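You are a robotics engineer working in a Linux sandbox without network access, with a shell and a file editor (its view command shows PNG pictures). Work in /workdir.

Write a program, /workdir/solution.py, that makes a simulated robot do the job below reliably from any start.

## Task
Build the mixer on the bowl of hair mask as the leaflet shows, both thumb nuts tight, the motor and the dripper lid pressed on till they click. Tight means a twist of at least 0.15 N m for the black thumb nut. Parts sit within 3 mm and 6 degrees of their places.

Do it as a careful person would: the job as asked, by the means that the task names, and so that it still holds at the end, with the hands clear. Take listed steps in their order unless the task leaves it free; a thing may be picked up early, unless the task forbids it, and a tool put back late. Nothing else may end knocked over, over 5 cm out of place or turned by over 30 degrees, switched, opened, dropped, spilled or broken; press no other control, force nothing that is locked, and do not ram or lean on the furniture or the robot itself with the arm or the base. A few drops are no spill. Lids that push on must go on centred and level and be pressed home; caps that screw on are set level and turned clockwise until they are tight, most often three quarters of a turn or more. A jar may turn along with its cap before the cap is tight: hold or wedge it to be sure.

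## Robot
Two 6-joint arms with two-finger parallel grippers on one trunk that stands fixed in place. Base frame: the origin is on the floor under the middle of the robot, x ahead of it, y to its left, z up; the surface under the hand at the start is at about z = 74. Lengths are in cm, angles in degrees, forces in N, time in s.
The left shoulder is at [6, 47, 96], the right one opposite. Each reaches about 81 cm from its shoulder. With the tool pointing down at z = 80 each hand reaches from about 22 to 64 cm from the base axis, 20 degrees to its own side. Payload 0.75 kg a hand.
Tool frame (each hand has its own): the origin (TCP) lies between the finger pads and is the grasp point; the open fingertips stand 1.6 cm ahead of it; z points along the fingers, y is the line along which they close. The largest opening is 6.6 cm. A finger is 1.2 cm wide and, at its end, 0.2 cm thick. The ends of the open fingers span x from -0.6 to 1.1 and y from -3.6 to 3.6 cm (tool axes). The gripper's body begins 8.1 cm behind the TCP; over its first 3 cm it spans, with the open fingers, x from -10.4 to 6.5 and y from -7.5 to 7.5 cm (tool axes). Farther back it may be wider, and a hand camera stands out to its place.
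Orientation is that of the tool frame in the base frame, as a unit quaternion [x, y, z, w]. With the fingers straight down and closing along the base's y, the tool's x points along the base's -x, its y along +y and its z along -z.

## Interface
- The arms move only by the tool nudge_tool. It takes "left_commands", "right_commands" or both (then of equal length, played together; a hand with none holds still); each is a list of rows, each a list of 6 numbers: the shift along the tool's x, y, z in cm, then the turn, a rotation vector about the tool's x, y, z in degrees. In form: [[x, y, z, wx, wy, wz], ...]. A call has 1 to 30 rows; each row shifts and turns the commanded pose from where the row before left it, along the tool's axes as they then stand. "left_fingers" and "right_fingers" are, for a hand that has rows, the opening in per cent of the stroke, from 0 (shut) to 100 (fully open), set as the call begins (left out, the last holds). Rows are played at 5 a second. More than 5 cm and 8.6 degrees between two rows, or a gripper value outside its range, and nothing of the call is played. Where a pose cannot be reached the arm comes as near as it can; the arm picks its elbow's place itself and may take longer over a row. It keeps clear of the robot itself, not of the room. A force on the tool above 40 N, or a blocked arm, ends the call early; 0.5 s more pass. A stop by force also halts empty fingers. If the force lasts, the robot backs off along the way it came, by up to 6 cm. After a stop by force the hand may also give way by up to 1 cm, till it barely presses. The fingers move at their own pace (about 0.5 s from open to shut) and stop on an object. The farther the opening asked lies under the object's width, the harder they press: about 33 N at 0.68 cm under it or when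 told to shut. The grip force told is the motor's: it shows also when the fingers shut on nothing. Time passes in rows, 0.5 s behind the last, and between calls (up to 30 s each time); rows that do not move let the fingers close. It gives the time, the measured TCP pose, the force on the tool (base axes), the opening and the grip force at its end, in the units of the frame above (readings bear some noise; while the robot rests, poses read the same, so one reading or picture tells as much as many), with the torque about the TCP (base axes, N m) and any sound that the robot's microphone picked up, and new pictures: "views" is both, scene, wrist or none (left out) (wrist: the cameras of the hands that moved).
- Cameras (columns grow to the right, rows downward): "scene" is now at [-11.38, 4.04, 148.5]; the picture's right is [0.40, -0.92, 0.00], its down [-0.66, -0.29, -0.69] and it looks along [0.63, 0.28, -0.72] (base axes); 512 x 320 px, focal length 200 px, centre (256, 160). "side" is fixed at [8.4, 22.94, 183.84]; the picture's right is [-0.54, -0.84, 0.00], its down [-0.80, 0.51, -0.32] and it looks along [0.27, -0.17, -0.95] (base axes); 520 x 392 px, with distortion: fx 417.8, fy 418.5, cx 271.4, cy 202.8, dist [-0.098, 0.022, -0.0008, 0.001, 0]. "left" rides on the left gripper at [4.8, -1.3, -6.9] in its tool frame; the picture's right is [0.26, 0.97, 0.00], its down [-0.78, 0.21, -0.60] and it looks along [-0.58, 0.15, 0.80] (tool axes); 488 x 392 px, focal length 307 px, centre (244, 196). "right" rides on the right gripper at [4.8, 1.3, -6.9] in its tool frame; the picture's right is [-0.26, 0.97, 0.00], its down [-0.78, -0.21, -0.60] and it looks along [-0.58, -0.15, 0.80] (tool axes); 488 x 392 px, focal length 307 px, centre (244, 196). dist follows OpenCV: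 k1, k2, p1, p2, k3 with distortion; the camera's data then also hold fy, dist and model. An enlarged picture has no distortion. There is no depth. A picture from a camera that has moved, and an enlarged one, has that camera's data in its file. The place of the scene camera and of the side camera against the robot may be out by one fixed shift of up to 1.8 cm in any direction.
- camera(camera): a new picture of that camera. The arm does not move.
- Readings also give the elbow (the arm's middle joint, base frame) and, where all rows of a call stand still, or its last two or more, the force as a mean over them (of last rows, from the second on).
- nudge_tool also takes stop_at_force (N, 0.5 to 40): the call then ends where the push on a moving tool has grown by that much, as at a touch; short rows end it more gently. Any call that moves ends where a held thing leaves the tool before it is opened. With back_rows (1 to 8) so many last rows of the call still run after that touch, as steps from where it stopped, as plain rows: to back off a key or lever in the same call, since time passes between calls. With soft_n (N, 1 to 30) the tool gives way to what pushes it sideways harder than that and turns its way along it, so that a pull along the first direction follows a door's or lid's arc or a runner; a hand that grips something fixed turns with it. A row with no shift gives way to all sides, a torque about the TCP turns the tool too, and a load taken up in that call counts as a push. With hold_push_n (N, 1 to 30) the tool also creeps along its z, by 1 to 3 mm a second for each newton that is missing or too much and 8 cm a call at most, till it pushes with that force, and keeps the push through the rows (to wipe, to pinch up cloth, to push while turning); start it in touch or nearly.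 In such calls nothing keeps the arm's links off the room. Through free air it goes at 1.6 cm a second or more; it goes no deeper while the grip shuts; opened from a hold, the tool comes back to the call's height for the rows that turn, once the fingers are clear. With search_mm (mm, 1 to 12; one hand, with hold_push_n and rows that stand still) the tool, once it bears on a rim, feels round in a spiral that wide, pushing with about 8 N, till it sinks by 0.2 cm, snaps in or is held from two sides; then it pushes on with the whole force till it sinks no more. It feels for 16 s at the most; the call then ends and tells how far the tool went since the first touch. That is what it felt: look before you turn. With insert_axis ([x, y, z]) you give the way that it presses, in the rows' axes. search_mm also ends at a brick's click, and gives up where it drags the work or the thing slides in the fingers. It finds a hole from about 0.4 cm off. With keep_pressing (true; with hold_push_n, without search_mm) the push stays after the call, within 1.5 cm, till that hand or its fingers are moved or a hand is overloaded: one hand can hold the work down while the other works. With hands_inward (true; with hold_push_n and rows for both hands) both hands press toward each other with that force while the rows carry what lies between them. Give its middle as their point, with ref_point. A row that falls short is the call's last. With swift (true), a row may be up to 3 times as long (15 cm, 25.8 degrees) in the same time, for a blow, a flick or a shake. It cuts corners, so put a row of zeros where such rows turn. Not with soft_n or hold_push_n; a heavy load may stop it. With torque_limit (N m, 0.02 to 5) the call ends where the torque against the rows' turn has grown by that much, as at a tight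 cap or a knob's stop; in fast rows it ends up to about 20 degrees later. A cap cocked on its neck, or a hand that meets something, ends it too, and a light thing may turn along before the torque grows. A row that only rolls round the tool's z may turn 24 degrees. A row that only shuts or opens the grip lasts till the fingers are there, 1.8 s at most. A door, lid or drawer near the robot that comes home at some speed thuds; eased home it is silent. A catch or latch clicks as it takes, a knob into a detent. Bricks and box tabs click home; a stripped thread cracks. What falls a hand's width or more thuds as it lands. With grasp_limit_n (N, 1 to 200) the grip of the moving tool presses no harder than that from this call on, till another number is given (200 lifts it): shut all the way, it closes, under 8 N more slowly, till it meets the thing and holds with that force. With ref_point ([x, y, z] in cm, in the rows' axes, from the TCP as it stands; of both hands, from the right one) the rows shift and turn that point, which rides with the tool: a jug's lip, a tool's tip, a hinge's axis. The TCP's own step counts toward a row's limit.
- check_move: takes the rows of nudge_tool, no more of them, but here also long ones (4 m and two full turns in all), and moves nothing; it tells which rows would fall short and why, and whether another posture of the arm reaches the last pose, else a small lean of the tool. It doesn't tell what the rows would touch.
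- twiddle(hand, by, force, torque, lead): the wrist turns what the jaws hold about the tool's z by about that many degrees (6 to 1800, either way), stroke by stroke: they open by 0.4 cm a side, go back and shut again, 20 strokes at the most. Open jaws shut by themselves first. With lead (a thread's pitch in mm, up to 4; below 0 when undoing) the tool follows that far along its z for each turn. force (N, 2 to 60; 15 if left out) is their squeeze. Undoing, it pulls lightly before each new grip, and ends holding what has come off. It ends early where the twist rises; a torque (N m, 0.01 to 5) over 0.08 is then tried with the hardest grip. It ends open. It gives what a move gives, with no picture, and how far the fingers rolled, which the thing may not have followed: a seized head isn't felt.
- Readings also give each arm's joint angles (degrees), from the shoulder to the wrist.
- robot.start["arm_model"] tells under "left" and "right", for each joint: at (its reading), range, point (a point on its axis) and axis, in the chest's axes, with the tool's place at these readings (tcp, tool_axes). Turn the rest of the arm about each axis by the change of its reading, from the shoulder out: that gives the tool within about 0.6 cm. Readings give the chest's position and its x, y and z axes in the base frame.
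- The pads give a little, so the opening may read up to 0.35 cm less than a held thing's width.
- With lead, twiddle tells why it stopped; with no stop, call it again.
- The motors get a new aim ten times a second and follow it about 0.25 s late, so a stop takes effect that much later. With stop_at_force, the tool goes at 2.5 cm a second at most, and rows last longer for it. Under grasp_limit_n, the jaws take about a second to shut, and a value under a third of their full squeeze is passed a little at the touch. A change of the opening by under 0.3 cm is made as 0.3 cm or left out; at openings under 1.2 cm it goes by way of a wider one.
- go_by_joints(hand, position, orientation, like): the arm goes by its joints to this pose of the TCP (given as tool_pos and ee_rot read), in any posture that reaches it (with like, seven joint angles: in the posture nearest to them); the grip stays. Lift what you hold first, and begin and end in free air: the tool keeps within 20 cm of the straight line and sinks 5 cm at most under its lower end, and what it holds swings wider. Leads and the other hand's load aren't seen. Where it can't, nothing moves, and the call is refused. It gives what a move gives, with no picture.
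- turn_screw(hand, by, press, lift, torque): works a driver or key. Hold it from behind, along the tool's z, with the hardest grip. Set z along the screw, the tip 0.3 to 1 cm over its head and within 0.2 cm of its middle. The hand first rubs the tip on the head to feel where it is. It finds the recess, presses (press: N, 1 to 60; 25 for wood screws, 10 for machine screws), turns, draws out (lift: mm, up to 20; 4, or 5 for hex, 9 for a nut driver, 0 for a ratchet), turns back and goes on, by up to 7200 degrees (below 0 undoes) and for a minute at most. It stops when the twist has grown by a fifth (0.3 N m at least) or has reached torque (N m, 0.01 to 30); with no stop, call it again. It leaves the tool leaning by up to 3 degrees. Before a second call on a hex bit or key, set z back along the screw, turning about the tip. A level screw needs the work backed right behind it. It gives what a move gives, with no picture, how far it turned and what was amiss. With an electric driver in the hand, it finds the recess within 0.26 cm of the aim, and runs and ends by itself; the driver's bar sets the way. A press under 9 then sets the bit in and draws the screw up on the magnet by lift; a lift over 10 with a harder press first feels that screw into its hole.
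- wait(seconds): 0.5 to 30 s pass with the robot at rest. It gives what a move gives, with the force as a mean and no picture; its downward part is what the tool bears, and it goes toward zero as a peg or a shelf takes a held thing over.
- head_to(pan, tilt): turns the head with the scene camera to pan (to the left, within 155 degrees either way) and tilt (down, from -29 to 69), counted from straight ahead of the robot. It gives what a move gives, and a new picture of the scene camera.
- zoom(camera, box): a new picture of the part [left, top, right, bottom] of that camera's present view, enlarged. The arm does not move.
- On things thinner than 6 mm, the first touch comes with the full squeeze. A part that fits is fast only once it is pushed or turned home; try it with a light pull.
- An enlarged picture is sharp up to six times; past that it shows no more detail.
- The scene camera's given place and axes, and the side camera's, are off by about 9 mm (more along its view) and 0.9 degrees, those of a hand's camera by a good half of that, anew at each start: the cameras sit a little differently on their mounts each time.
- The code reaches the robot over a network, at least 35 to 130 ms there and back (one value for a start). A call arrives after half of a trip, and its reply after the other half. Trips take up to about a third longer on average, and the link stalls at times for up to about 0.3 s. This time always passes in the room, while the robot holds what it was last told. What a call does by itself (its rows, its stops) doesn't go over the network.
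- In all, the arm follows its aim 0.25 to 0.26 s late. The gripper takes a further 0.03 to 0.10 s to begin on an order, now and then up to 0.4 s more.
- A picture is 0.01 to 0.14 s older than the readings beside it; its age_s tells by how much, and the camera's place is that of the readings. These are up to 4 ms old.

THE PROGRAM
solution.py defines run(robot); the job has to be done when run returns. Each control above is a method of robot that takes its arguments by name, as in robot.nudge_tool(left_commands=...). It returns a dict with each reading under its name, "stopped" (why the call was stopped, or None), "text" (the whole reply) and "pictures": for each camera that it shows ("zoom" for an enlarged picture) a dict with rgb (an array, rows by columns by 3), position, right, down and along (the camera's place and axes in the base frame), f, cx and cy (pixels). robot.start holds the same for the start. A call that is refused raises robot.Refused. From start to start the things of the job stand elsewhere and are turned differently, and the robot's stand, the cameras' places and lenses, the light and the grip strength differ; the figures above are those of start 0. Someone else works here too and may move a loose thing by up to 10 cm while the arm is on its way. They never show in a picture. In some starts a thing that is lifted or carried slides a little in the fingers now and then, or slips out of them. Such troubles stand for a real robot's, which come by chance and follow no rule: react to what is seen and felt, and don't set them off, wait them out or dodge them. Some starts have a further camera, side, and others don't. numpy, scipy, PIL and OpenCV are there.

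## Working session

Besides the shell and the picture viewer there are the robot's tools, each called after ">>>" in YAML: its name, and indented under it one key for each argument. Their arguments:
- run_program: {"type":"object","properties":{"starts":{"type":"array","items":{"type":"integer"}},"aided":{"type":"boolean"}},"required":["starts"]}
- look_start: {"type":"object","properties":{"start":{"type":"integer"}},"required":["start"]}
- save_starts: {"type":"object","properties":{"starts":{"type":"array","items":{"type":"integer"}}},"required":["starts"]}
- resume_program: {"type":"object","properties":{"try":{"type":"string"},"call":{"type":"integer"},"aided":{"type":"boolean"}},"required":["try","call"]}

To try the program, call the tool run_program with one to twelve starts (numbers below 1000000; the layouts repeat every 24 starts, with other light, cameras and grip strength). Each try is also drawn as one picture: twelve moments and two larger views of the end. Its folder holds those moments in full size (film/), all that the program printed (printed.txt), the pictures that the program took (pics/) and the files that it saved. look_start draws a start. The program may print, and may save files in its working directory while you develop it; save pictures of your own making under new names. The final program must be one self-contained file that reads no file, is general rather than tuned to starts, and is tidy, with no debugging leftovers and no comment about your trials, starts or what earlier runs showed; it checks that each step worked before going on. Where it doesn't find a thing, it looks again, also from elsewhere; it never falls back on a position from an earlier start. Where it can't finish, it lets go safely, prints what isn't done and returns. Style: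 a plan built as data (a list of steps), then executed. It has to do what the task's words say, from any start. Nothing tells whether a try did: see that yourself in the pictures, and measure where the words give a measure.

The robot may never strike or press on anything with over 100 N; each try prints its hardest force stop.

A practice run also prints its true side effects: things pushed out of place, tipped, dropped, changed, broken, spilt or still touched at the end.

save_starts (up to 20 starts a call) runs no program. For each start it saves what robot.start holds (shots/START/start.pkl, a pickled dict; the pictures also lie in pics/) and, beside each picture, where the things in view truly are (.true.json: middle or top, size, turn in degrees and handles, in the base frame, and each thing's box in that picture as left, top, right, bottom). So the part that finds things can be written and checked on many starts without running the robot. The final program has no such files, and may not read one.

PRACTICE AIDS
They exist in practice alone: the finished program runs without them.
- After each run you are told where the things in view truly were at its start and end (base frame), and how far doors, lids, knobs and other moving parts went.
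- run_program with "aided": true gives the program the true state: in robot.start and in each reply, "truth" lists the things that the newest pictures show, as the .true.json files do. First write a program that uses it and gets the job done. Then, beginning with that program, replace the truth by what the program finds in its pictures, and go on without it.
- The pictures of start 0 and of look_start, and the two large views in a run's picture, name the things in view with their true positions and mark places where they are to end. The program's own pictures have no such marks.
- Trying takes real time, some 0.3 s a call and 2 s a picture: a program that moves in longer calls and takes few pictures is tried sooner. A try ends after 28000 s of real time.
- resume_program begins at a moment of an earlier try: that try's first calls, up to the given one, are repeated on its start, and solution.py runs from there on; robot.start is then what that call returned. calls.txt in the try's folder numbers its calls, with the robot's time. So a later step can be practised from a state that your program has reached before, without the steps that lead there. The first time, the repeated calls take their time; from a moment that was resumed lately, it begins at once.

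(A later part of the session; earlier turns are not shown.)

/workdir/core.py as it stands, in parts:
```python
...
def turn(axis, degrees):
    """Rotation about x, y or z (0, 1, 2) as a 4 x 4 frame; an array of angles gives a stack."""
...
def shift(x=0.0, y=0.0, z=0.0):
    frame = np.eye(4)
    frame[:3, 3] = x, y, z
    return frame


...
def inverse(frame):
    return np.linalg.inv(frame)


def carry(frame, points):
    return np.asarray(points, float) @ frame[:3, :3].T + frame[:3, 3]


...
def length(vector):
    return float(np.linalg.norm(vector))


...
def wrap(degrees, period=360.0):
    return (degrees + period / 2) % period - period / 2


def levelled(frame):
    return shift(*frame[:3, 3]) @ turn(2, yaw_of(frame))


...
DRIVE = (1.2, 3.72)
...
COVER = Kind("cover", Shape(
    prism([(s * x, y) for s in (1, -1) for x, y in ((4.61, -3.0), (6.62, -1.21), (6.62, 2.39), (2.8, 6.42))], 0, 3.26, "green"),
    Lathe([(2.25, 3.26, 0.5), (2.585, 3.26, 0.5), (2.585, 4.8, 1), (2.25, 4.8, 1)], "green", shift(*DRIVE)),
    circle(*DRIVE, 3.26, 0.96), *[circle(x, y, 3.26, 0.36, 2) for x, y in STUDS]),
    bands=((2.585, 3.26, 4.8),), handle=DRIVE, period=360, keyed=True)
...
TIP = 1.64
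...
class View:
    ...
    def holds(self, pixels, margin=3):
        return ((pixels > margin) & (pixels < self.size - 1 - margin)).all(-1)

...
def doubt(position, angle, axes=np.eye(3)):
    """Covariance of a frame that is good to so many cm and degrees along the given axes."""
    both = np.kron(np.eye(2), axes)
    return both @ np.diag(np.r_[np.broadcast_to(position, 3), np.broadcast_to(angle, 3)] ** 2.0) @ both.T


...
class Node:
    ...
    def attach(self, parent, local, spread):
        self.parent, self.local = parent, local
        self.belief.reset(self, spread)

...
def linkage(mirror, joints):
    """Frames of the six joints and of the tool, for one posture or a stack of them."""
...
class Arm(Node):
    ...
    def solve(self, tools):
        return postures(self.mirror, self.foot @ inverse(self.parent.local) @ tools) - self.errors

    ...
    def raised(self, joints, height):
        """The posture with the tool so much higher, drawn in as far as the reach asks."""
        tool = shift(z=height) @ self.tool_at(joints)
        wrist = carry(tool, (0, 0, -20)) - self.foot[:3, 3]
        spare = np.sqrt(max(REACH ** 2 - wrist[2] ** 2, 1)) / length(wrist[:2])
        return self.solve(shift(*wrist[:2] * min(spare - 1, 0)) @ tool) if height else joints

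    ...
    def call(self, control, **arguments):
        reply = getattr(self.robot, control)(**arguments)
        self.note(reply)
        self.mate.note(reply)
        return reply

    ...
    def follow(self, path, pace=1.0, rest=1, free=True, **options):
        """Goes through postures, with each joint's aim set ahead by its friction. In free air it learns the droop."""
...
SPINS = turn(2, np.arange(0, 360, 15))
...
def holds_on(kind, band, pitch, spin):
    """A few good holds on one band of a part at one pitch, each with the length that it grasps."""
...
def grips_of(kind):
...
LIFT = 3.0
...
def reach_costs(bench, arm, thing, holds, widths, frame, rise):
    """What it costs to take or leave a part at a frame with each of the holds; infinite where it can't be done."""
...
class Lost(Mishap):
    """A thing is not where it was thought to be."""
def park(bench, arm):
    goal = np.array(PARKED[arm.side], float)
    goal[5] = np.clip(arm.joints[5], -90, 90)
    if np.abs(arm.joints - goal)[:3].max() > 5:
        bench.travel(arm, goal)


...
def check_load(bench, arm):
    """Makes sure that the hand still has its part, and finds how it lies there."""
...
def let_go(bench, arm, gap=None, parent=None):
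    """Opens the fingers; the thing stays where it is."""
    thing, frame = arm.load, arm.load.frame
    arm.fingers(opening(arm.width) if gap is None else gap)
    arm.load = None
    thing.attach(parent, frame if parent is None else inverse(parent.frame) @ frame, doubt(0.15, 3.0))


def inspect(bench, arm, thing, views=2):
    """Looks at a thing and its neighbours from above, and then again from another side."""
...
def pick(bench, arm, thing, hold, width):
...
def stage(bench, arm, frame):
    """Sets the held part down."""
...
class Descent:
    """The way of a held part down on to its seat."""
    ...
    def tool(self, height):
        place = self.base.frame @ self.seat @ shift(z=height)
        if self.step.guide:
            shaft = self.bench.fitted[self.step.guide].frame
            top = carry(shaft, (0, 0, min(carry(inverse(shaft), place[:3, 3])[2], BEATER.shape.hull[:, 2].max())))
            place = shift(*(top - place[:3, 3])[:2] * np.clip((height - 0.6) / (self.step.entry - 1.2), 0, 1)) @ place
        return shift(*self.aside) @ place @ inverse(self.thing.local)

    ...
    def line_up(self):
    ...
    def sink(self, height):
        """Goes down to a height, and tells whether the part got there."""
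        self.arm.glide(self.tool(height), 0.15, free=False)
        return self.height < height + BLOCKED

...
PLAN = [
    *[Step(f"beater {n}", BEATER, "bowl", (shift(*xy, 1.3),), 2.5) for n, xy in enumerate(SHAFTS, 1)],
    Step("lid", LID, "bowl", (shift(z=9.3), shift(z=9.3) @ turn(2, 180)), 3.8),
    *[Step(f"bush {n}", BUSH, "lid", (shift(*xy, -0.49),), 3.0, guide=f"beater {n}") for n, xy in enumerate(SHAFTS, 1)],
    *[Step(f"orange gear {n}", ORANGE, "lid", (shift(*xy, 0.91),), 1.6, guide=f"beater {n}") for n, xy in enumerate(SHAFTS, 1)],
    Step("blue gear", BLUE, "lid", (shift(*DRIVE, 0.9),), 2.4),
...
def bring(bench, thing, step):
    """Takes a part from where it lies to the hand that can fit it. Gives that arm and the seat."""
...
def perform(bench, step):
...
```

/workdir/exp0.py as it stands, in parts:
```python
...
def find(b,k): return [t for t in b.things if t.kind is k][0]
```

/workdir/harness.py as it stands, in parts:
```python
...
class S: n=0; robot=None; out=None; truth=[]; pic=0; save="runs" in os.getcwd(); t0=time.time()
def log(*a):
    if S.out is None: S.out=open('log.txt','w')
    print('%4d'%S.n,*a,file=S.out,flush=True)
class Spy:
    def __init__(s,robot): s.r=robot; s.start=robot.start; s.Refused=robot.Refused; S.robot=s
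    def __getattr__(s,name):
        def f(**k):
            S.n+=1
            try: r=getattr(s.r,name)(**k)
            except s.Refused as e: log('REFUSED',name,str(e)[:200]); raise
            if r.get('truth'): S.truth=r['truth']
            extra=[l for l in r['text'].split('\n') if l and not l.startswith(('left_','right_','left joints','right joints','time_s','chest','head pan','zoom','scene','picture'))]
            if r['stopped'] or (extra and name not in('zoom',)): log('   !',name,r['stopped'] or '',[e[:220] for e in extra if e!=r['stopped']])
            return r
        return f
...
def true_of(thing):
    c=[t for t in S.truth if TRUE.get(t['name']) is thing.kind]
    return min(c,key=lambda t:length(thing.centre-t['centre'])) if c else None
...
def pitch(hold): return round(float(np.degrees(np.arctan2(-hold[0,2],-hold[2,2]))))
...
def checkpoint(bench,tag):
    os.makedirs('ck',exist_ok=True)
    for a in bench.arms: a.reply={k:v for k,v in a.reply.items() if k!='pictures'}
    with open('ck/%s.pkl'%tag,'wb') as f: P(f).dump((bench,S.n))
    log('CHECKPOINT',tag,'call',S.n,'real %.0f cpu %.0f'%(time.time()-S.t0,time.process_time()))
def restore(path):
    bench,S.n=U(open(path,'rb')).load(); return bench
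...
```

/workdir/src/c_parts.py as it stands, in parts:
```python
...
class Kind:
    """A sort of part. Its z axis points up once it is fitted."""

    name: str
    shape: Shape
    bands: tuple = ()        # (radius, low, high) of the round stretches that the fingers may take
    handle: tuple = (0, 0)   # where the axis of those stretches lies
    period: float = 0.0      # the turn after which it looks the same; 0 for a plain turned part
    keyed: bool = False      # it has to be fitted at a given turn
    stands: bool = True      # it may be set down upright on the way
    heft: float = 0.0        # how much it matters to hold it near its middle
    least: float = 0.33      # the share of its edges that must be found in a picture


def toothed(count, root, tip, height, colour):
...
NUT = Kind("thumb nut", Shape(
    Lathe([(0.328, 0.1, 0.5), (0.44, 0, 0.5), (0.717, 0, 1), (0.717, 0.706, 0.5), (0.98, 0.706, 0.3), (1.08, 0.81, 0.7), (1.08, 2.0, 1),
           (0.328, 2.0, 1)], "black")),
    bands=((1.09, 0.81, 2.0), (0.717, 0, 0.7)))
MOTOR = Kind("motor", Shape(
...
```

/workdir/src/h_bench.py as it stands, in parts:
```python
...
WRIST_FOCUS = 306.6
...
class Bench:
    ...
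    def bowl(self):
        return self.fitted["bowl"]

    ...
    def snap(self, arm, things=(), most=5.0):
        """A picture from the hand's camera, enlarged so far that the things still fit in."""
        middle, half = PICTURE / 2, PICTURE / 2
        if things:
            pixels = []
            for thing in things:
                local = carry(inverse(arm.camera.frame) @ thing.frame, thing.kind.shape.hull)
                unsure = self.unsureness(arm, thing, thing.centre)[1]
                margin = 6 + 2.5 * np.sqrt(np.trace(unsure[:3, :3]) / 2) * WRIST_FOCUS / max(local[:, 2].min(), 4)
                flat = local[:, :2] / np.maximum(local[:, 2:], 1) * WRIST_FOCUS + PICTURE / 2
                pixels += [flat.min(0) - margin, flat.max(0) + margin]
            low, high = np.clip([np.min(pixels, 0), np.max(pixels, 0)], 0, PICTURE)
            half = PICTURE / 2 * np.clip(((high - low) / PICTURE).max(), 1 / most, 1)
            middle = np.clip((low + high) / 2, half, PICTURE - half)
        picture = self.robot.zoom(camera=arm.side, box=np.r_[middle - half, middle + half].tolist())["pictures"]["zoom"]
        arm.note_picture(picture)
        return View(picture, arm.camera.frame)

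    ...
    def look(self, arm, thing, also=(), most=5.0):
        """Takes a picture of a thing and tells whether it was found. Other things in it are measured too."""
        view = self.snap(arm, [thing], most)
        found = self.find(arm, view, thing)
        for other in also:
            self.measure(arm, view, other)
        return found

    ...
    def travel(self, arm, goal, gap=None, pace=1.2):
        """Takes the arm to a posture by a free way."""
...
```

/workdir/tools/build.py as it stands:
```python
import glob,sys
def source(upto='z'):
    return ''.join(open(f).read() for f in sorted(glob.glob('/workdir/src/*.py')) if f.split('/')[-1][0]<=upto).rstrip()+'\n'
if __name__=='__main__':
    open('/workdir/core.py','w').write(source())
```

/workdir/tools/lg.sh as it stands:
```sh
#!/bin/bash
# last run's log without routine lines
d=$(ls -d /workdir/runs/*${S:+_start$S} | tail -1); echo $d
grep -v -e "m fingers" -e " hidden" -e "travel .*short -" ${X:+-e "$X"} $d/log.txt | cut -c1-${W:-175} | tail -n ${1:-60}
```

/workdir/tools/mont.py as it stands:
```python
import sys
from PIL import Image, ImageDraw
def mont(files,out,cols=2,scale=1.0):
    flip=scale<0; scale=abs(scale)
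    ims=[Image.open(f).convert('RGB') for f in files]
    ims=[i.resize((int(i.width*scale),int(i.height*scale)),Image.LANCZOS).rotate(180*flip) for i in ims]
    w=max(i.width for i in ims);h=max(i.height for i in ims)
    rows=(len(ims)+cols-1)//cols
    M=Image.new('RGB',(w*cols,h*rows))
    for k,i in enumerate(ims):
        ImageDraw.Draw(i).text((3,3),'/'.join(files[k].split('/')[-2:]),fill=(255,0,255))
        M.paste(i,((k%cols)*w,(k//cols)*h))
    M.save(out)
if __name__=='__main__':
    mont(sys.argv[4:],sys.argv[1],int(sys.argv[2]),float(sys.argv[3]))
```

View /tmp/a.jpg

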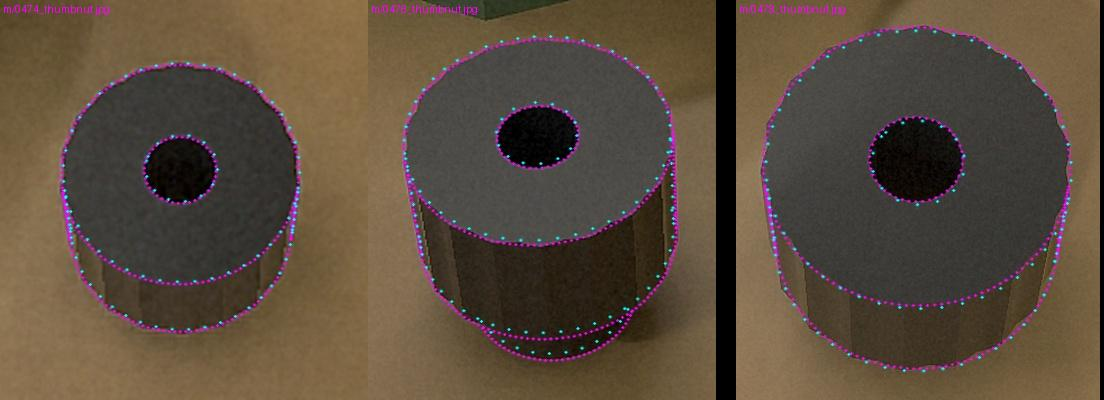

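```bash
cd /workdir; python3 tools/mont.py /tmp/a.jpg 2 1 runs/025_start0/film/0[89]*.png runs/024_start0/film/0[89]*.png;  diff <(sed -n '1,470p' runs/025_start0/calls.txt) <(sed -n '1,470p' runs/024_start0/calls.txt) | head -20; ls runs/025_start0 runs/025_start0/pics | head -40; python3 tools/mont.py /tmp/b.jpg 3 1 runs/024_start0/m/04{16,18,20,26,30,32}*cover*.jpg
```

```text
356,470c356,470
< 356 550.4 s nudge_tool
< 357 553.3 s nudge_tool
< 358 554.3 s nudge_tool
< 359 554.3 s zoom
< 360 554.5 s zoom
< 361 555.8 s nudge_tool
< 362 556.9 s nudge_tool
< 363 557.9 s nudge_tool
< 364 558.9 s nudge_tool
< 365 560.2 s nudge_tool
< 366 561.6 s nudge_tool
< 367 562.9 s nudge_tool
< 368 564.3 s nudge_tool
< 369 565.5 s nudge_tool
< 370 566.8 s nudge_tool
< 371 568.2 s nudge_tool
< 372 569.7 s nudge_tool
< 373 569.8 s zoom
< 374 569.9 s zoom
runs/025_start0:
calls.txt
film
film.png
log.txt
m
pics
printed.txt
servo.jsonl
solution.py

runs/025_start0/pics:
521_zoom.json
521_zoom.png
524_zoom.json
524_zoom.png
526_zoom.json
526_zoom.png
528_zoom.json
528_zoom.png
530_zoom.json
530_zoom.pngTraceback (most recent call last):
  File "/workdir/tools/mont.py", line 15, in <module>
    mont(sys.argv[4:],sys.argv[1],int(sys.argv[2]),float(sys.argv[3]))
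    ~~~~^^^^^^^^^^^^^^^^^^^^^^^^^^^^^^^^^^^^^^^^^^^^^^^^^^^^^^^^^^^^^^
  File "/workdir/tools/mont.py", line 5, in mont
    ims=[Image.open(f).convert('RGB') for f in files]
         ~~~~~~~~~~^^^
    fp = builtins.open(filename, "rb")
FileNotFoundError: [Errno 2] No such file or directory: 'runs/024_start0/m/0432*cover*.jpg'
```

View /tmp/b.jpg

```text
The path /tmp/b.jpg does not exist. Please provide a valid path.
```

```bash
cd /workdir; wc -l runs/02[45]_start0/calls.txt; sed -n '300,330p' runs/024_start0/calls.txt | tr '\n' ';'; echo; tail -4 runs/024_start0/calls.txt; tail -12 runs/025_start0/calls.txt | tr '\n' ';'; echo; sed -n '350,360p' runs/024_start0/calls.txt; sed -n '350,360p' runs/025_start0/calls.txt
```

```text
  470 runs/024_start0/calls.txt
  478 runs/025_start0/calls.txt
  948 total
300 459.1 s nudge_tool;301 460.1 s nudge_tool;302 461.4 s nudge_tool;303 462.8 s nudge_tool;304 464.1 s nudge_tool;305 466.3 s nudge_tool;306 466.4 s zoom;307 470.3 s nudge_tool;308 473.5 s nudge_tool;309 474.5 s nudge_tool;310 474.5 s zoom;311 474.7 s zoom;312 476.0 s nudge_tool;313 476.9 s nudge_tool;314 477.9 s nudge_tool;315 478.9 s nudge_tool;316 480.2 s nudge_tool;317 481.4 s nudge_tool;318 482.7 s nudge_tool;319 484.1 s nudge_tool;320 485.4 s nudge_tool;321 486.6 s nudge_tool;322 488.8 s nudge_tool;323 490.4 s nudge_tool;324 490.4 s zoom;325 490.6 s zoom;326 494.3 s nudge_tool;327 494.3 s zoom;328 499.5 s nudge_tool;329 502.9 s nudge_tool;330 503.0 s zoom;
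467 695.2 s nudge_tool
468 696.8 s nudge_tool
469 696.8 s zoom
470 697.0 s zoom
467 700.4 s nudge_tool;468 702.0 s nudge_tool;469 702.1 s zoom;470 702.3 s zoom;471 704.5 s nudge_tool;472 704.5 s zoom;473 708.3 s nudge_tool;474 708.4 s zoom;475 711.6 s nudge_tool;476 711.6 s zoom;477 714.4 s nudge_tool;478 714.5 s zoom;
350 534.6 s nudge_tool
351 536.0 s nudge_tool
352 537.3 s nudge_tool
353 539.5 s nudge_tool
354 539.5 s zoom
355 543.5 s nudge_tool
356 550.2 s nudge_tool
357 553.1 s nudge_tool
358 554.1 s nudge_tool
359 554.1 s zoom
360 554.3 s zoom
350 534.6 s nudge_tool
351 536.0 s nudge_tool
352 537.3 s nudge_tool
353 539.5 s nudge_tool
354 539.5 s zoom
355 543.5 s nudge_tool
356 550.4 s nudge_tool
357 553.3 s nudge_tool
358 554.3 s nudge_tool
359 554.3 s zoom
360 554.5 s zoom
```

```bash
cd /workdir; python3 - <<'E'
p='src/h_bench.py'; s=open(p).read()
s=s.replace('''            pixels = []
            for thing in things:
                local = carry(inverse(arm.camera.frame) @ thing.frame, thing.kind.shape.hull)
''','''            pixels = []
            for thing in things:
                local = carry(inverse(arm.camera.frame) @ thing.frame, thing.kind.shape.hull)
                most = min(most, max(thing.kind.finest * local[:, 2].mean() / WRIST_FOCUS, 1))
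''')
open(p,'w').write(s)
p='src/c_parts.py'; s=open(p).read()
s=s.replace('''must be found in a picture
''','''must be found in a picture
    finest: float = 70.0     # pixels to the centimetre, beyond which its facets show
''')
s=s.replace('''bands=((1.09, 0.81, 2.0), (0.717, 0, 0.7)))''','''bands=((1.09, 0.81, 2.0), (0.717, 0, 0.7)), finest=50)''')
open(p,'w').write(s)
E
python3 tools/build.py; cat > solution.py <<'E'
import sys; sys.path.insert(0,'/workdir')
from exp0 import *
def tr(tag):
    log(tag,[(t['name'][:9],t['centre'],t['yaw']) for t in S.truth if t['name'] in('black thumb nut','bowl lid','mixer bowl','gear cover')])
def run(robot):
    robot=Spy(robot); b=restore('/workdir/runs/024_start0/ck/blue gear.pkl')
    perform(b,PLAN[8]); checkpoint(b,'cover')
    step=PLAN[9]
    thing=min((t for t in b.things if t.kind is NUT), key=lambda t: length(t.centre-b.bowl.centre))
    arm,seat=bring(b,thing,step)
    d=Descent(b,arm,step,seat)
    b.travel(arm,arm.solve(d.tool(step.entry+2)))
    d.line_up()
    b.dev=(seat,arm.side)
    checkpoint(b,'nut hover')
    for h in np.arange(0.9,-0.3,-0.2):
        d.sink(h)
        if d.height>h+0.4: break
    checkpoint(b,'nut down')
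    b.look(arm,thing); tr('down')
    for i in range(4):
        r=arm.call('twiddle',hand=arm.side,by=360,force=25,torque=0.25,lead=1.0)
        log('TW',d.height,arm.joints,arm.gap,r['left_force'],r['left_ft_torque'],r['time_s'])
        b.snap(arm); tr('after')
E
```

```text
(no output)
```

>>> resume_program:
  try: "024_start0"
  call: 412
  aided: true

```text
start 0: the program crashed; ended at 646 s after 16 calls; force stops 0; side effects: none; picture: runs/026_start0/film.png
truly, at the start (base frame, cm): mixer bowl middle [46.6, 19.0, 78.4], turned -99.0 degrees; wire beater middle [34.2, 56.9, 80.0], turned -25.0 degrees; orange gear middle [33.9, -25.6, 75.4], turned 122.0 degrees; wire beater middle [35.0, 37.4, 80.0], turned -135.0 degrees; grey bush middle [41.6, 59.8, 75.5], turned -95.0 degrees; orange gear middle [57.9, -23.8, 75.6], turned 105.0 degrees; bowl lid middle [50.5, 39.7, 77.5], turned 78.0 degrees; blue gear middle [37.4, -6.7, 76.1], turned 91.0 degrees; gear cover middle [45.4, -6.2, 77.2], turned -92.0 degrees; oil dripper middle [57.8, 2.2, 77.1], turned 139.0 degrees; red drip pin middle [57.3, -18.1, 78.7], turned -92.0 degrees; black thumb nut middle [55.7, -14.8, 75.8], turned -109.0 degrees; black thumb nut middle [37.0, -1.3, 75.8], turned -4.0 degrees; cordless motor middle [47.2, -23.2, 77.0], turned 74.0 degrees; dripper lid middle [60.6, -12.1, 75.5], turned -97.0 degrees; parts board middle [46.5, -11.7, 77.3], turned -92.0 degrees
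truly, at the end (base frame, cm): mixer bowl middle [46.7, 18.9, 78.4], turned -99.0 degrees; wire beater middle [47.1, 21.0, 80.5], turned -71.0 degrees; grey bush middle [47.2, 21.0, 83.5], turned 100.0 degrees; orange gear middle [46.6, 16.6, 85.0], turned 124.0 degrees; wire beater middle [46.4, 16.7, 80.5], turned -159.0 degrees; grey bush middle [46.5, 16.6, 83.5], turned -172.0 degrees; orange gear middle [47.2, 21.0, 85.0], turned 93.0 degrees; bowl lid middle [46.9, 18.8, 84.7], turned 82.0 degrees; blue gear middle [43.3, 20.5, 85.5], turned 135.0 degrees; gear cover middle [45.7, -11.4, 77.2], turned -92.0 degrees; oil dripper middle [57.8, 2.2, 77.1], turned 139.0 degrees; red drip pin middle [57.3, -18.1, 78.7], turned -92.0 degrees; black thumb nut middle [55.7, -14.8, 75.8], turned -109.0 degrees; black thumb nut middle [37.0, -1.3, 75.8], turned -4.0 degrees; cordless motor middle [47.3, -23.3, 77.0], turned 66.0 degrees; dripper lid middle [60.6, -12.1, 75.5], turned -97.0 degrees
Traceback (most recent call last):
  File "solution.py", line 7, in run
    perform(b,PLAN[8]); checkpoint(b,'cover')
    ~~~~~~~^^^^^^^^^^^
  File "/workdir/core.py", line 1658, in perform
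    fit(bench, arm, step, seat)
    ~~~^^^^^^^^^^^^^^^^^^^^^^^^
  File "/workdir/harness.py", line 42, in new
    r=old(*a,**k)
  File "/workdir/core.py", line 1594, in fit
    bench.travel(arm, arm.solve(descent.tool(step.entry + 2)))
    ~~~~~~~~~~~~^^^^^^^^^^^^^^^^^^^^^^^^^^^^^^^^^^^^^^^^^^^^^^
  File "/workdir/core.py", line 1207, in travel
    raise Mishap(f"the {arm.side} arm was stopped on its way")
core.Mishap: the left arm was stopped on its way
```

```bash
cd /workdir; W=420 X=settle tools/lg.sh 70
```

```text
/workdir/runs/026_start0
 414   m l lid score 0.54 seen 293 step [ 0.06  0.02 -0.06  0.1  -0.02 -0.4 ] chi 1 true [0.04 0.09 0.01] tilt 0.1/0
 414   m l beater score 0.68 seen 33 step [-0.02 -0.03  0.09  0.03 -0.02 -0.01] chi 0 true [ 0.24 -0.    0.01] tilt 0.2/2
 414   m l orange gear score 0.60 seen 450 step [-0.1  -0.04  0.03  0.1  -0.1  -0.22] chi 11 true [ 0.1  0.1 -0. ] tilt 0.1/0
 414   m l beater score 0.66 seen 36 step [-0.05  0.01  0.04 -0.01 -0.05 -0.44] chi 1 true [ 0.3  -0.05 -0.01] tilt 0.3/2
 414   m l orange gear score 0.58 seen 451 step [ 0.04  0.03 -0.03 -0.11  0.01  0.05] chi 3 true [0.09 0.02 0.04] tilt 0.4/0
 414   m FAIL l blue gear score 0.31 seen 327 step [ 0.03 -0.01  0.06 -0.07  0.1  -5.55] chi 166 true [ 0.04  0.09 -0.03] tilt 0.2/0
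 416   m l cover score 0.60 seen 342 step [-0.03  0.05 -0.07  0.01  0.01  0.06] chi 2 true [ 0.07  0.1  -0.04] tilt 0.1/0
 418   m l cover score 0.59 seen 336 step [ 0.1  -0.03 -0.08 -0.21 -0.08 -0.33] chi 2 true [ 0.08  0.08 -0.05] tilt 0.2/0
 418 PICK left cover pitch -30 w 5.17 at [45.48 -6.12 77.15]
 420   m l cover score 0.63 seen 282 step [-0.04 -0.04 -0.06  0.07 -0.    0.31] chi 1 true [ 0.06  0.05 -0.05] tilt 0.1/0
 425   fingers left 0 -> 5.07 33.1
 427   m l cover score 0.56 seen 257 step [ 0.01 -0.02 -0.03  0.26  0.34 -0.17] chi 0 true [ 0.11 -0.01 -0.1 ] tilt 0.8/1
 427 FIT left cover pitch -30
 428    ! nudge_tool stopped in row 10 (left hand): the held thing left the tool; the commanded pose is now the measured one ['heard: thud']
```

```bash
cd /workdir; tail -3 runs/026_start0/servo.jsonl | python3 -c "
import sys,json
from core import *
np.set_printoptions(precision=1,suppress=True,linewidth=200)
for l in sys.stdin:
    d=json.loads(l); print(d['n'],d['t'],'q0',np.array(d['q0']),'->',np.array(d['q']),linkage(-1,np.array(d['q0']))[-1][:3,3],linkage(-1,np.array(d['q']))[-1][:3,3])
    if d['stop']:
        for p in d['path']: print('   ',np.array(p),linkage(-1,np.array(p))[-1][:3,3])
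"; ls runs/026_start0/film runs/026_start0/m; python3 tools/mont.py /tmp/a.jpg 2 1 runs/026_start0/m/042[07]_cover.jpg runs/026_start0/film/1[01]*
```

```text
424 639.6 q0 [ 48.5  61.9  40.5  16.5  53.1 146.8] -> [ 48.9  65.   37.1  16.5  53.4 147.1] [47.  -6.2 80.8] [47.  -6.9 79.4]
426 642.6 q0 [ 48.9  65.6  35.9  16.2  53.8 147.6] -> [ 48.9  63.4  36.1  15.8  56.3 148.5] [47.1 -7.  79.4] [46.9 -6.8 81.5]
428 646.2 q0 [ 49.   63.7  35.5  15.7  56.4 148.7] -> [ 49.   39.5  44.1  11.6  73.9 146.6] [46.9 -6.9 81.5] [ 43.2  -1.6 100.6]
    [ 49.   39.7  42.9  13.4  72.4 153.8] [ 43.3  -2.6 101.5]
    [ 44.2  40.7  43.8 -22.7 119.2 -41.6] [ 43.5  19.9 100.7]
    [ 44.2  40.8  55.2 -21.  108.5 -37.3] [43.6 19.9 94.8]
runs/026_start0/film:
00_414s.png
01_436s.png
02_459s.png
03_459s.png
04_484s.png
05_511s.png
06_539s.png
07_568s.png
08_598s.png
09_598s.png
10_635s.png
11_646s.png

runs/026_start0/m:
0414_beater.jpg
0414_bluegear.jpg
0414_lid.jpg
0414_orangegear.jpg
0416_cover.jpg
0418_cover.jpg
0420_cover.jpg
0427_cover.jpg
```

View /tmp/a.jpg

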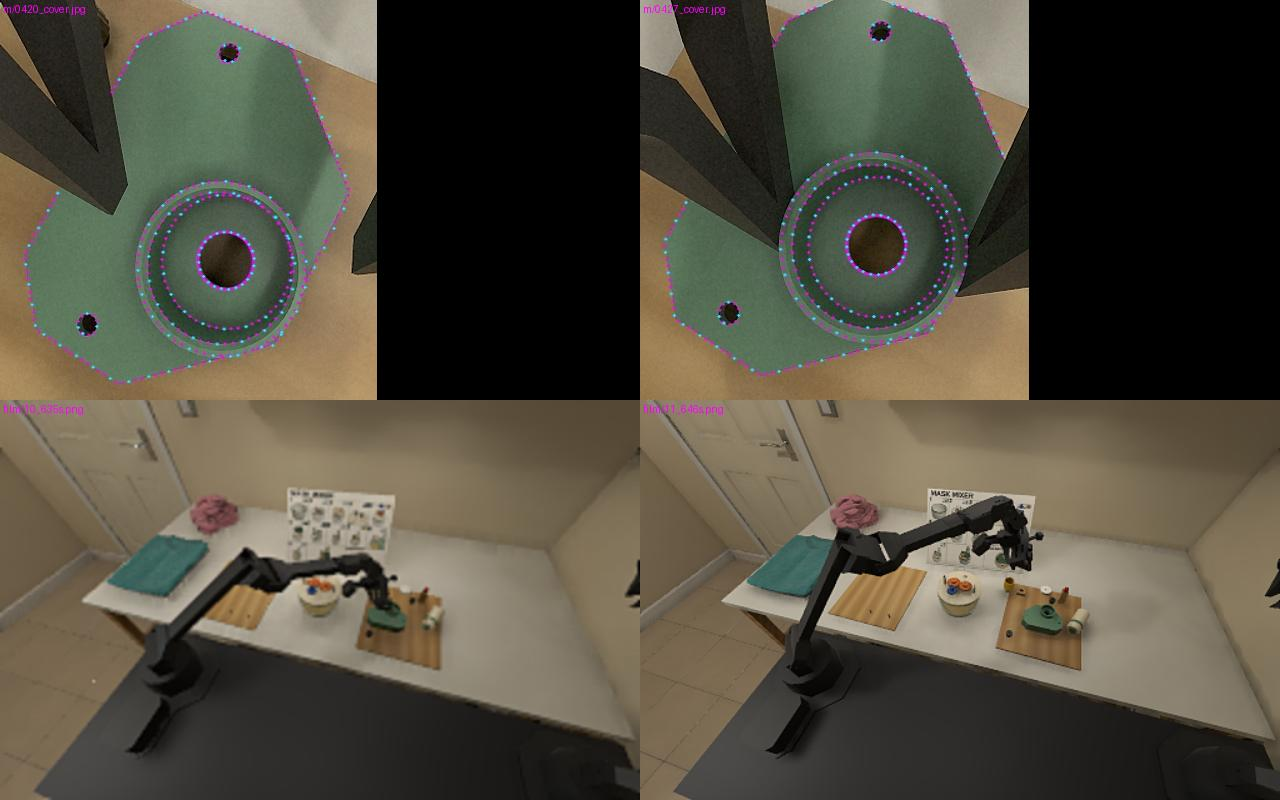

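```bash
cd /workdir; grep -E "^ *4(2[0-9]|3[0-2]|6[5-9]|70) " runs/024_start0/log.txt | cut -c1-170; python3 - <<'E'
from core import *
np.set_printoptions(precision=2,suppress=True,linewidth=200)
g=grips_of(COVER)
for p in range(-60,61,15):
    for h,gr in holds_on(COVER,COVER.bands[0],p,SPINS[0]):
        print(p,gr.round(2),'band lo/hi in tool',carry(h,[(*DRIVE,3.26),(*DRIVE,4.8)]).ravel(),'tip',carry(inverse(h),(0.35,0,TIP))-(*DRIVE,0))
E
```

```text
 420   m l cover score 0.61 seen 284 step [-0.03 -0.02 -0.06  0.07 -0.02  0.27] chi 1 true [ 0.1   0.02 -0.05] tilt 0.1/0
 422   settle [-0.01  0.06 -0.1   0.1  -0.19 -0.21]
 424   fingers left 0 -> 5.03 32.5
 426   m l cover score 0.56 seen 255 step [-0.02  0.03 -0.03  0.43  0.27  0.61] chi 0 true [ 0.13 -0.   -0.05] tilt 1.5/1
 426 FIT left cover pitch -30
 426  travel left [ 44.  41.  55. -21. 108. -37.] short -0.2
 429   settle [-0.02 -0.05  0.01 -0.13 -0.21  0.28]
 430   m l cover score 0.55 seen 264 step [ 0.02  0.11 -0.1   2.5   0.34  1.14] chi 9 true [ 0.12  0.   -0.08] tilt 2.4/3
 431   m lid hidden
 465   sink to -0.25 at 0.03 aside [0.22 0.  ] off [-0.15 -0.03  0.   -0.05  0.01  0.35] F [-3.6, 0.6, 5.9] gap 5.03
 467   fingers left 6.2 -> 6.25 0.1
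 469   m l lid score 0.46 seen 141 step [ 0.07  0.04  0.02 -0.11  0.21  0.41] chi 2 true [0.05 0.1  0.02] tilt 0.1/0
 470   m l cover score 0.65 seen 278 step [-0.02  0.02 -0.01 -0.05 -1.3  -0.27] chi 0 true [ 0.13  0.08 -0.1 ] tilt 1.3/1
 470 CHECKPOINT cover call 470 real 425 cpu 16
-60 1.21 band lo/hi in tool [-0.61  0.    1.23  0.72  0.    0.46] tip [-0.84  0.    3.89]
-45 0.98 band lo/hi in tool [-0.65  0.    1.65  0.44  0.    0.56] tip [-0.7   0.    3.97]
-30 1.13 band lo/hi in tool [-0.37  0.    1.86  0.4   0.    0.53] tip [-0.51  0.    3.81]
-15 1.1 band lo/hi in tool [-0.05  0.    1.99  0.35  0.    0.51] tip [-0.29  0.    3.7 ]
0 1.08 band lo/hi in tool [0.3  0.   2.04 0.3  0.   0.5 ] tip [-0.05  0.    3.66]
15 1.1 band lo/hi in tool [0.65 0.   1.99 0.25 0.   0.51] tip [0.19 0.   3.68]
30 1.21 band lo/hi in tool [0.97 0.   1.86 0.2  0.   0.53] tip [0.43 0.   3.76]
45 1.0 band lo/hi in tool [1.25 0.   1.65 0.16 0.   0.56] tip [0.63 0.   3.9 ]
60 0.9 band lo/hi in tool [1.46 0.   1.37 0.13 0.   0.6 ] tip [0.79 0.   4.09]
```

```bash
cd /workdir; python3 - <<'E'
p='harness.py'; s=open(p).read()
s=s.replace('''            if r.get('truth'): S.truth=r['truth']
''','''            if r.get('truth'): S.truth=r['truth']; watch(r['truth'])
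''')
s=s.replace('''class Spy:''','''S.seen={}
def watch(truth):
    for t in truth:
        if t['name'] in ('cordless motor','mixer bowl','oil dripper','dripper lid','red drip pin','gear cover','bowl lid','blue gear'):
            o=S.seen.get(t['name'])
            if o is None or length(np.subtract(o['centre'],t['centre']))>0.25 or abs(wrap(o['yaw']-t['yaw']))>4:
                if o is not None and o['centre'][2]<79 and t['centre'][2]<79: log('  moved',t['name'],o['centre'],o['yaw'],'->',t['centre'],t['yaw'])
                S.seen[t['name']]=t
class Spy:''')
open(p,'w').write(s)
E
cat > solution.py <<'E'
import sys; sys.path.insert(0,'/workdir')
from exp0 import *
def run(robot):
    robot=Spy(robot); b=restore('/workdir/runs/016_start0/ck/cal.pkl'); a=b.left
    park(b,b.right)
    th=find(b,COVER); g=grips_of(COVER)
    P=np.array([pitch(h[0]) for h in g.holds])
    for p in (-30,-30,-45,-30,-60,-15):
        inspect(b,a,th,1)
        c=reach_costs(b,a,th,g.holds,g.width,th.frame,LIFT)[:,0]+np.where(P==p,0,np.inf)
        if np.isinf(c.min()): log('none',p); continue
        k=c.argmin(); home=levelled(th.frame)
        pick(b,a,th,g.holds[k,0],g.width[k]); q=a.joints.copy()
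        try:
            for i in range(3):
                if a.follow([a.raised(q,20)],1.2,2) or a.follow([q],1.2,2): raise Lost(th)
                check_load(b,a); log('   local',th.local[:3,3],a.gap)
            stage(b,a,home)
        except Lost:
            log('DROPPED'); let_go(b,a,6.6); park(b,a); robot.zoom(camera='scene',box=[230,100,410,220]); t=true_of(th)
            th.attach(None,shift(*t['centre'])@turn(2,t['yaw'])@shift(*-COVER.shape.centre),doubt(0.5,3))
E
```

```text
(no output)
```

>>> resume_program:
  try: "016_start0"
  call: 47
  aided: true

```text
start 0: the program ran to its end; ended at 281 s after 114 calls; force stops 0; side effects: none; picture: runs/027_start0/film.png
truly, at the start (base frame, cm): mixer bowl middle [46.6, 19.0, 78.4], turned -99.0 degrees; wire beater middle [34.2, 56.9, 80.0], turned -25.0 degrees; orange gear middle [33.9, -25.6, 75.4], turned 122.0 degrees; wire beater middle [35.0, 37.4, 80.0], turned -135.0 degrees; grey bush middle [41.6, 59.8, 75.5], turned -95.0 degrees; orange gear middle [57.9, -23.8, 75.6], turned 105.0 degrees; bowl lid middle [50.5, 39.7, 77.5], turned 78.0 degrees; blue gear middle [37.4, -6.7, 76.1], turned 91.0 degrees; gear cover middle [45.4, -6.2, 77.2], turned -92.0 degrees; oil dripper middle [57.8, 2.2, 77.1], turned 139.0 degrees; red drip pin middle [57.3, -18.1, 78.7], turned -92.0 degrees; black thumb nut middle [55.7, -14.8, 75.8], turned -109.0 degrees; black thumb nut middle [37.0, -1.3, 75.8], turned -4.0 degrees; cordless motor middle [47.2, -23.2, 77.0], turned 74.0 degrees; dripper lid middle [60.6, -12.1, 75.5], turned -97.0 degrees; parts board middle [46.5, -11.7, 77.3], turned -92.0 degrees
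truly, at the end (base frame, cm): mixer bowl middle [46.6, 19.0, 78.4], turned -99.0 degrees; wire beater middle [34.2, 56.9, 80.0], turned -25.0 degrees; orange gear middle [33.9, -25.6, 75.4], turned 122.0 degrees; wire beater middle [35.0, 37.4, 80.0], turned -135.0 degrees; grey bush middle [41.6, 59.8, 75.5], turned -95.0 degrees; orange gear middle [57.9, -23.8, 75.6], turned 105.0 degrees; bowl lid middle [50.5, 39.7, 77.5], turned 78.0 degrees; blue gear middle [37.4, -6.7, 76.1], turned 91.0 degrees; gear cover middle [46.2, -6.9, 77.2], turned -93.0 degrees; oil dripper middle [57.8, 2.2, 77.1], turned 139.0 degrees; red drip pin middle [57.3, -18.1, 78.7], turned -92.0 degrees; black thumb nut middle [55.7, -14.8, 75.8], turned -109.0 degrees; black thumb nut middle [37.0, -1.3, 75.8], turned -4.0 degrees; cordless motor middle [48.0, -21.6, 77.0], turned 64.0 degrees; dripper lid middle [60.6, -12.1, 75.5], turned -97.0 degrees; parts board middle [46.5, -11.7, 77.3], turned -92.0 degrees
```

```bash
cd /workdir; W=130 X=settle tools/lg.sh 170 | grep -v -e "m [lr] [^c]" -e travel
```

```text
/workdir/runs/027_start0
  49   m l cover score 0.60 seen 343 step [ 0.33 -0.24 -0.06 -0.18  0.04 -0.34] chi 1 true [ 0.14 -0.14  0.01] tilt 0.1/0
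  52   m l cover score 0.59 seen 242 step [-0.05 -0.09 -0.02 -0.07  0.01 -0.11] chi 3 true [ 0.09 -0.21  0.  ] tilt 0.1/0
  58   moved cordless motor [47.2, -23.2, 77.0] 74.0 -> [48.0, -21.7, 77.0] 64.0
  58   fingers left 0 -> 5.07 33.4
  60   m l cover score 0.49 seen 216 step [-0.04  0.03 -0.    0.07  0.41  0.08] chi 0 true [ 0.12 -0.24 -0.05] tilt 0.4/0
  63   m l cover score 0.49 seen 216 step [-0.   -0.   -0.    0.01 -0.03  0.03] chi 0 true [ 0.14 -0.23  0.04] tilt 0.2/0
  63    local [-5.54  0.8   2.89] 5.07
  66   m l cover score 0.48 seen 216 step [-0.    0.   -0.   -0.02 -0.03  0.01] chi 0 true [ 0.11 -0.23  0.02] tilt 0.4/1
  66    local [-5.54  0.8   2.89] 5.07
  69   m l cover score 0.49 seen 216 step [ 0.   -0.    0.   -0.03 -0.02 -0.01] chi 0 true [ 0.13 -0.19 -0.03] tilt 0.3/0
  69    local [-5.54  0.8   2.89] 5.07
  71   m l cover score 0.48 seen 216 step [ 0.    0.   -0.    0.01  0.01  0.01] chi 0 true [ 0.15 -0.26 -0.03] tilt 0.5/1
  73   moved gear cover [45.5, -6.1, 77.9] -92.0 -> [45.4, -6.1, 77.6] -92.0
  75   moved gear cover [45.4, -6.1, 77.6] -92.0 -> [45.6, -6.3, 77.5] -92.0
  76   moved gear cover [45.6, -6.3, 77.5] -92.0 -> [45.7, -6.5, 77.2] -92.0
  76   fingers left 6.2 -> 6.18 0.0
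  79   m l cover score 0.62 seen 348 step [ 0.28 -0.36 -0.05 -0.01  0.07 -0.29] chi 2 true [ 0.03 -0.11 -0.  ] tilt 0.1/0
  81   m l cover score 0.60 seen 244 step [-0.01 -0.04 -0.03 -0.04 -0.1   0.01] chi 1 true [ 0.02 -0.11 -0.01] tilt 0.0/0
  85   fingers left 0 -> 5.07 32.6
  86   moved gear cover [45.7, -6.5, 77.2] -92.0 -> [45.5, -6.3, 78.8] -92.0
  87   m l cover score 0.50 seen 215 step [-0.08  0.05  0.02  0.38  0.34  0.26] chi 0 true [ 0.03 -0.11 -0.01] tilt 1.7/2
  90   m l cover score 0.48 seen 215 step [-0.   -0.   -0.01  0.01  0.14  0.  ] chi 0 true [ 0.05 -0.14 -0.02] tilt 1.5/1
  90    local [-5.34  0.83  2.63] 5.07
  93   m l cover score 0.49 seen 215 step [-0.   -0.   -0.01 -0.03 -0.04  0.02] chi 0 true [ 0.09 -0.11 -0.02] tilt 1.3/1
  93    local [-5.35  0.83  2.64] 5.07
  96   m l cover score 0.49 seen 215 step [ 0.   -0.   -0.   -0.   -0.04  0.02] chi 0 true [ 0.02 -0.18 -0.05] tilt 1.1/1
  96    local [-5.34  0.83  2.64] 5.07
  98   m l cover score 0.48 seen 215 step [-0.   -0.   -0.01  0.02  0.07  0.01] chi 0 true [ 0.06 -0.19 -0.03] tilt 0.4/0
 100   moved gear cover [45.7, -6.5, 78.2] -92.0 -> [45.9, -6.7, 77.6] -92.0
 101   moved gear cover [45.9, -6.7, 77.6] -92.0 -> [45.8, -6.7, 77.2] -92.0
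 101   fingers left 6.2 -> 6.14 0.1
 104   m l cover score 0.61 seen 335 step [ 0.18 -0.2  -0.05  0.03  0.09  0.16] chi 1 true [ 0.07 -0.03 -0.01] tilt 0.1/0
 106   m l cover score 0.60 seen 228 step [-0.04 -0.04 -0.01 -0.03 -0.06 -0.01] chi 1 true [ 0.04 -0.08 -0.02] tilt 0.1/0
 111   fingers left 0 -> 5.07 32.9
 113   m l cover score 0.48 seen 174 step [-0.08  0.06  0.05  0.23 -0.17  0.2 ] chi 1 true [ 0.08 -0.07  0.03] tilt 1.0/1
 116   m l cover score 0.48 seen 174 step [ 0.    0.    0.01 -0.04  0.01  0.04] chi 0 true [ 0.06 -0.07  0.06] tilt 0.7/1
 116    local [-5.65  0.8   1.21] 5.07
 119   m l cover score 0.46 seen 176 step [-0.   -0.   -0.01 -0.14  0.08  0.01] chi 0 true [-0.   -0.06 -0.02] tilt 0.5/1
 119    local [-5.65  0.81  1.21] 5.07
 122   m l cover score 0.47 seen 176 step [-0.    0.    0.    0.07 -0.07  0.04] chi 0 true [ 0.02 -0.05  0.06] tilt 0.6/0
 122    local [-5.65  0.81  1.21] 5.07
 124   m l cover score 0.48 seen 176 step [-0.   -0.   -0.01 -0.03  0.05  0.02] chi 0 true [-0.02 -0.04 -0.01] tilt 0.5/1
 126   moved gear cover [46.1, -6.9, 78.4] -92.0 -> [46.0, -6.8, 78.1] -92.0
 128   moved gear cover [46.0, -6.8, 78.1] -92.0 -> [46.0, -6.8, 77.2] -92.0
 129   fingers left 6.2 -> 6.14 0.0
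 132   m l cover score 0.61 seen 336 step [ 0.18 -0.12 -0.04  0.01  0.09  0.12] chi 0 true [ 0.03 -0.03 -0.01] tilt 0.1/0
 132 none -30
 134   m l cover score 0.61 seen 336 step [-0.   -0.02 -0.03 -0.    0.01  0.01] chi 0 true [ 0.02 -0.05 -0.01] tilt 0.1/0
 136   m l cover score 0.55 seen 256 step [-0.03 -0.01 -0.04  0.11  0.14  0.13] chi 1 true [-0.01 -0.05 -0.03] tilt 0.2/0
 140   fingers left 0 -> 5.03 32.6
 142   m l cover score 0.49 seen 160 step [-0.15 -0.    0.16 -0.23  0.21  0.74] chi 2 true [-0.05 -0.09  0.16] tilt 1.1/1
 145   m l cover score 0.49 seen 160 step [-0.01  0.    0.04 -0.07  0.06 -0.09] chi 0 true [-0.03 -0.08  0.15] tilt 0.8/1
 145    local [-5.38 -0.13 -0.67] 5.03
 148   m l cover score 0.47 seen 160 step [-0.    0.    0.02  0.05  0.02  0.01] chi 0 true [-0.14 -0.12  0.19] tilt 0.6/0
 148    local [-5.37 -0.13 -0.68] 5.03
 151   m l cover score 0.47 seen 160 step [-0.    0.    0.01  0.02  0.01 -0.  ] chi 0 true [-0.09 -0.11  0.17] tilt 0.7/0
 151    local [-5.37 -0.13 -0.69] 5.03
 153   m l cover score 0.47 seen 160 step [-0.    0.    0.    0.02 -0.    0.02] chi 0 true [-0.12 -0.08  0.12] tilt 0.5/1
 156   moved gear cover [46.2, -6.8, 78.2] -93.0 -> [46.2, -6.8, 77.7] -93.0
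 157   moved gear cover [46.2, -6.8, 77.7] -93.0 -> [46.2, -6.9, 77.3] -93.0
 158   fingers left 6.2 -> 6.25 0.0
 161   m l cover score 0.60 seen 363 step [ 0.27 -0.1  -0.02 -0.11  0.25 -1.22] chi 1 true [ 0.05 -0.04 -0.02] tilt 0.3/0
 161 none -15
```

```bash
cd /workdir; cp runs/026_start0/solution.py solution.py
```

```text
(no output)
```

>>> resume_program:
  try: "024_start0"
  call: 412
  aided: true

```text
start 0: the program ran to its end; ended at 860 s after 71 calls; force stops 0; side effects: mixer nut1 is still touched; picture: runs/028_start0/film.png
truly, at the start (base frame, cm): mixer bowl middle [46.6, 19.0, 78.4], turned -99.0 degrees; wire beater middle [34.2, 56.9, 80.0], turned -25.0 degrees; orange gear middle [33.9, -25.6, 75.4], turned 122.0 degrees; wire beater middle [35.0, 37.4, 80.0], turned -135.0 degrees; grey bush middle [41.6, 59.8, 75.5], turned -95.0 degrees; orange gear middle [57.9, -23.8, 75.6], turned 105.0 degrees; bowl lid middle [50.5, 39.7, 77.5], turned 78.0 degrees; blue gear middle [37.4, -6.7, 76.1], turned 91.0 degrees; gear cover middle [45.4, -6.2, 77.2], turned -92.0 degrees; oil dripper middle [57.8, 2.2, 77.1], turned 139.0 degrees; red drip pin middle [57.3, -18.1, 78.7], turned -92.0 degrees; black thumb nut middle [55.7, -14.8, 75.8], turned -109.0 degrees; black thumb nut middle [37.0, -1.3, 75.8], turned -4.0 degrees; cordless motor middle [47.2, -23.2, 77.0], turned 74.0 degrees; dripper lid middle [60.6, -12.1, 75.5], turned -97.0 degrees; parts board middle [46.5, -11.7, 77.3], turned -92.0 degrees
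truly, at the end (base frame, cm): mixer bowl middle [46.7, 18.9, 78.4], turned -99.0 degrees; wire beater middle [46.9, 21.0, 80.5], turned -72.0 degrees; orange gear middle [46.5, 16.6, 85.0], turned 130.0 degrees; orange gear middle [46.7, 20.9, 85.0], turned 97.0 degrees; bowl lid middle [46.6, 18.8, 84.7], turned 87.0 degrees; blue gear middle [42.9, 20.1, 85.5], turned 139.0 degrees; gear cover middle [44.9, 18.8, 85.8], turned 87.0 degrees; oil dripper middle [57.8, 2.2, 77.1], turned 139.0 degrees; red drip pin middle [57.3, -18.1, 78.7], turned -92.0 degrees; black thumb nut middle [55.7, -14.8, 75.8], turned -109.0 degrees; black thumb nut middle [46.5, 24.3, 88.2], turned -164.0 degrees; cordless motor middle [48.1, -21.5, 77.0], turned 64.0 degrees; dripper lid middle [60.6, -12.1, 75.5], turned -97.0 degrees; leaflet middle [76.8, 19.3, 87.3], turned -83.0 degrees; parts board middle [44.6, 50.5, 75.4], turned -91.0 degrees; parts board middle [46.5, -11.7, 77.3], turned -92.0 degrees
```

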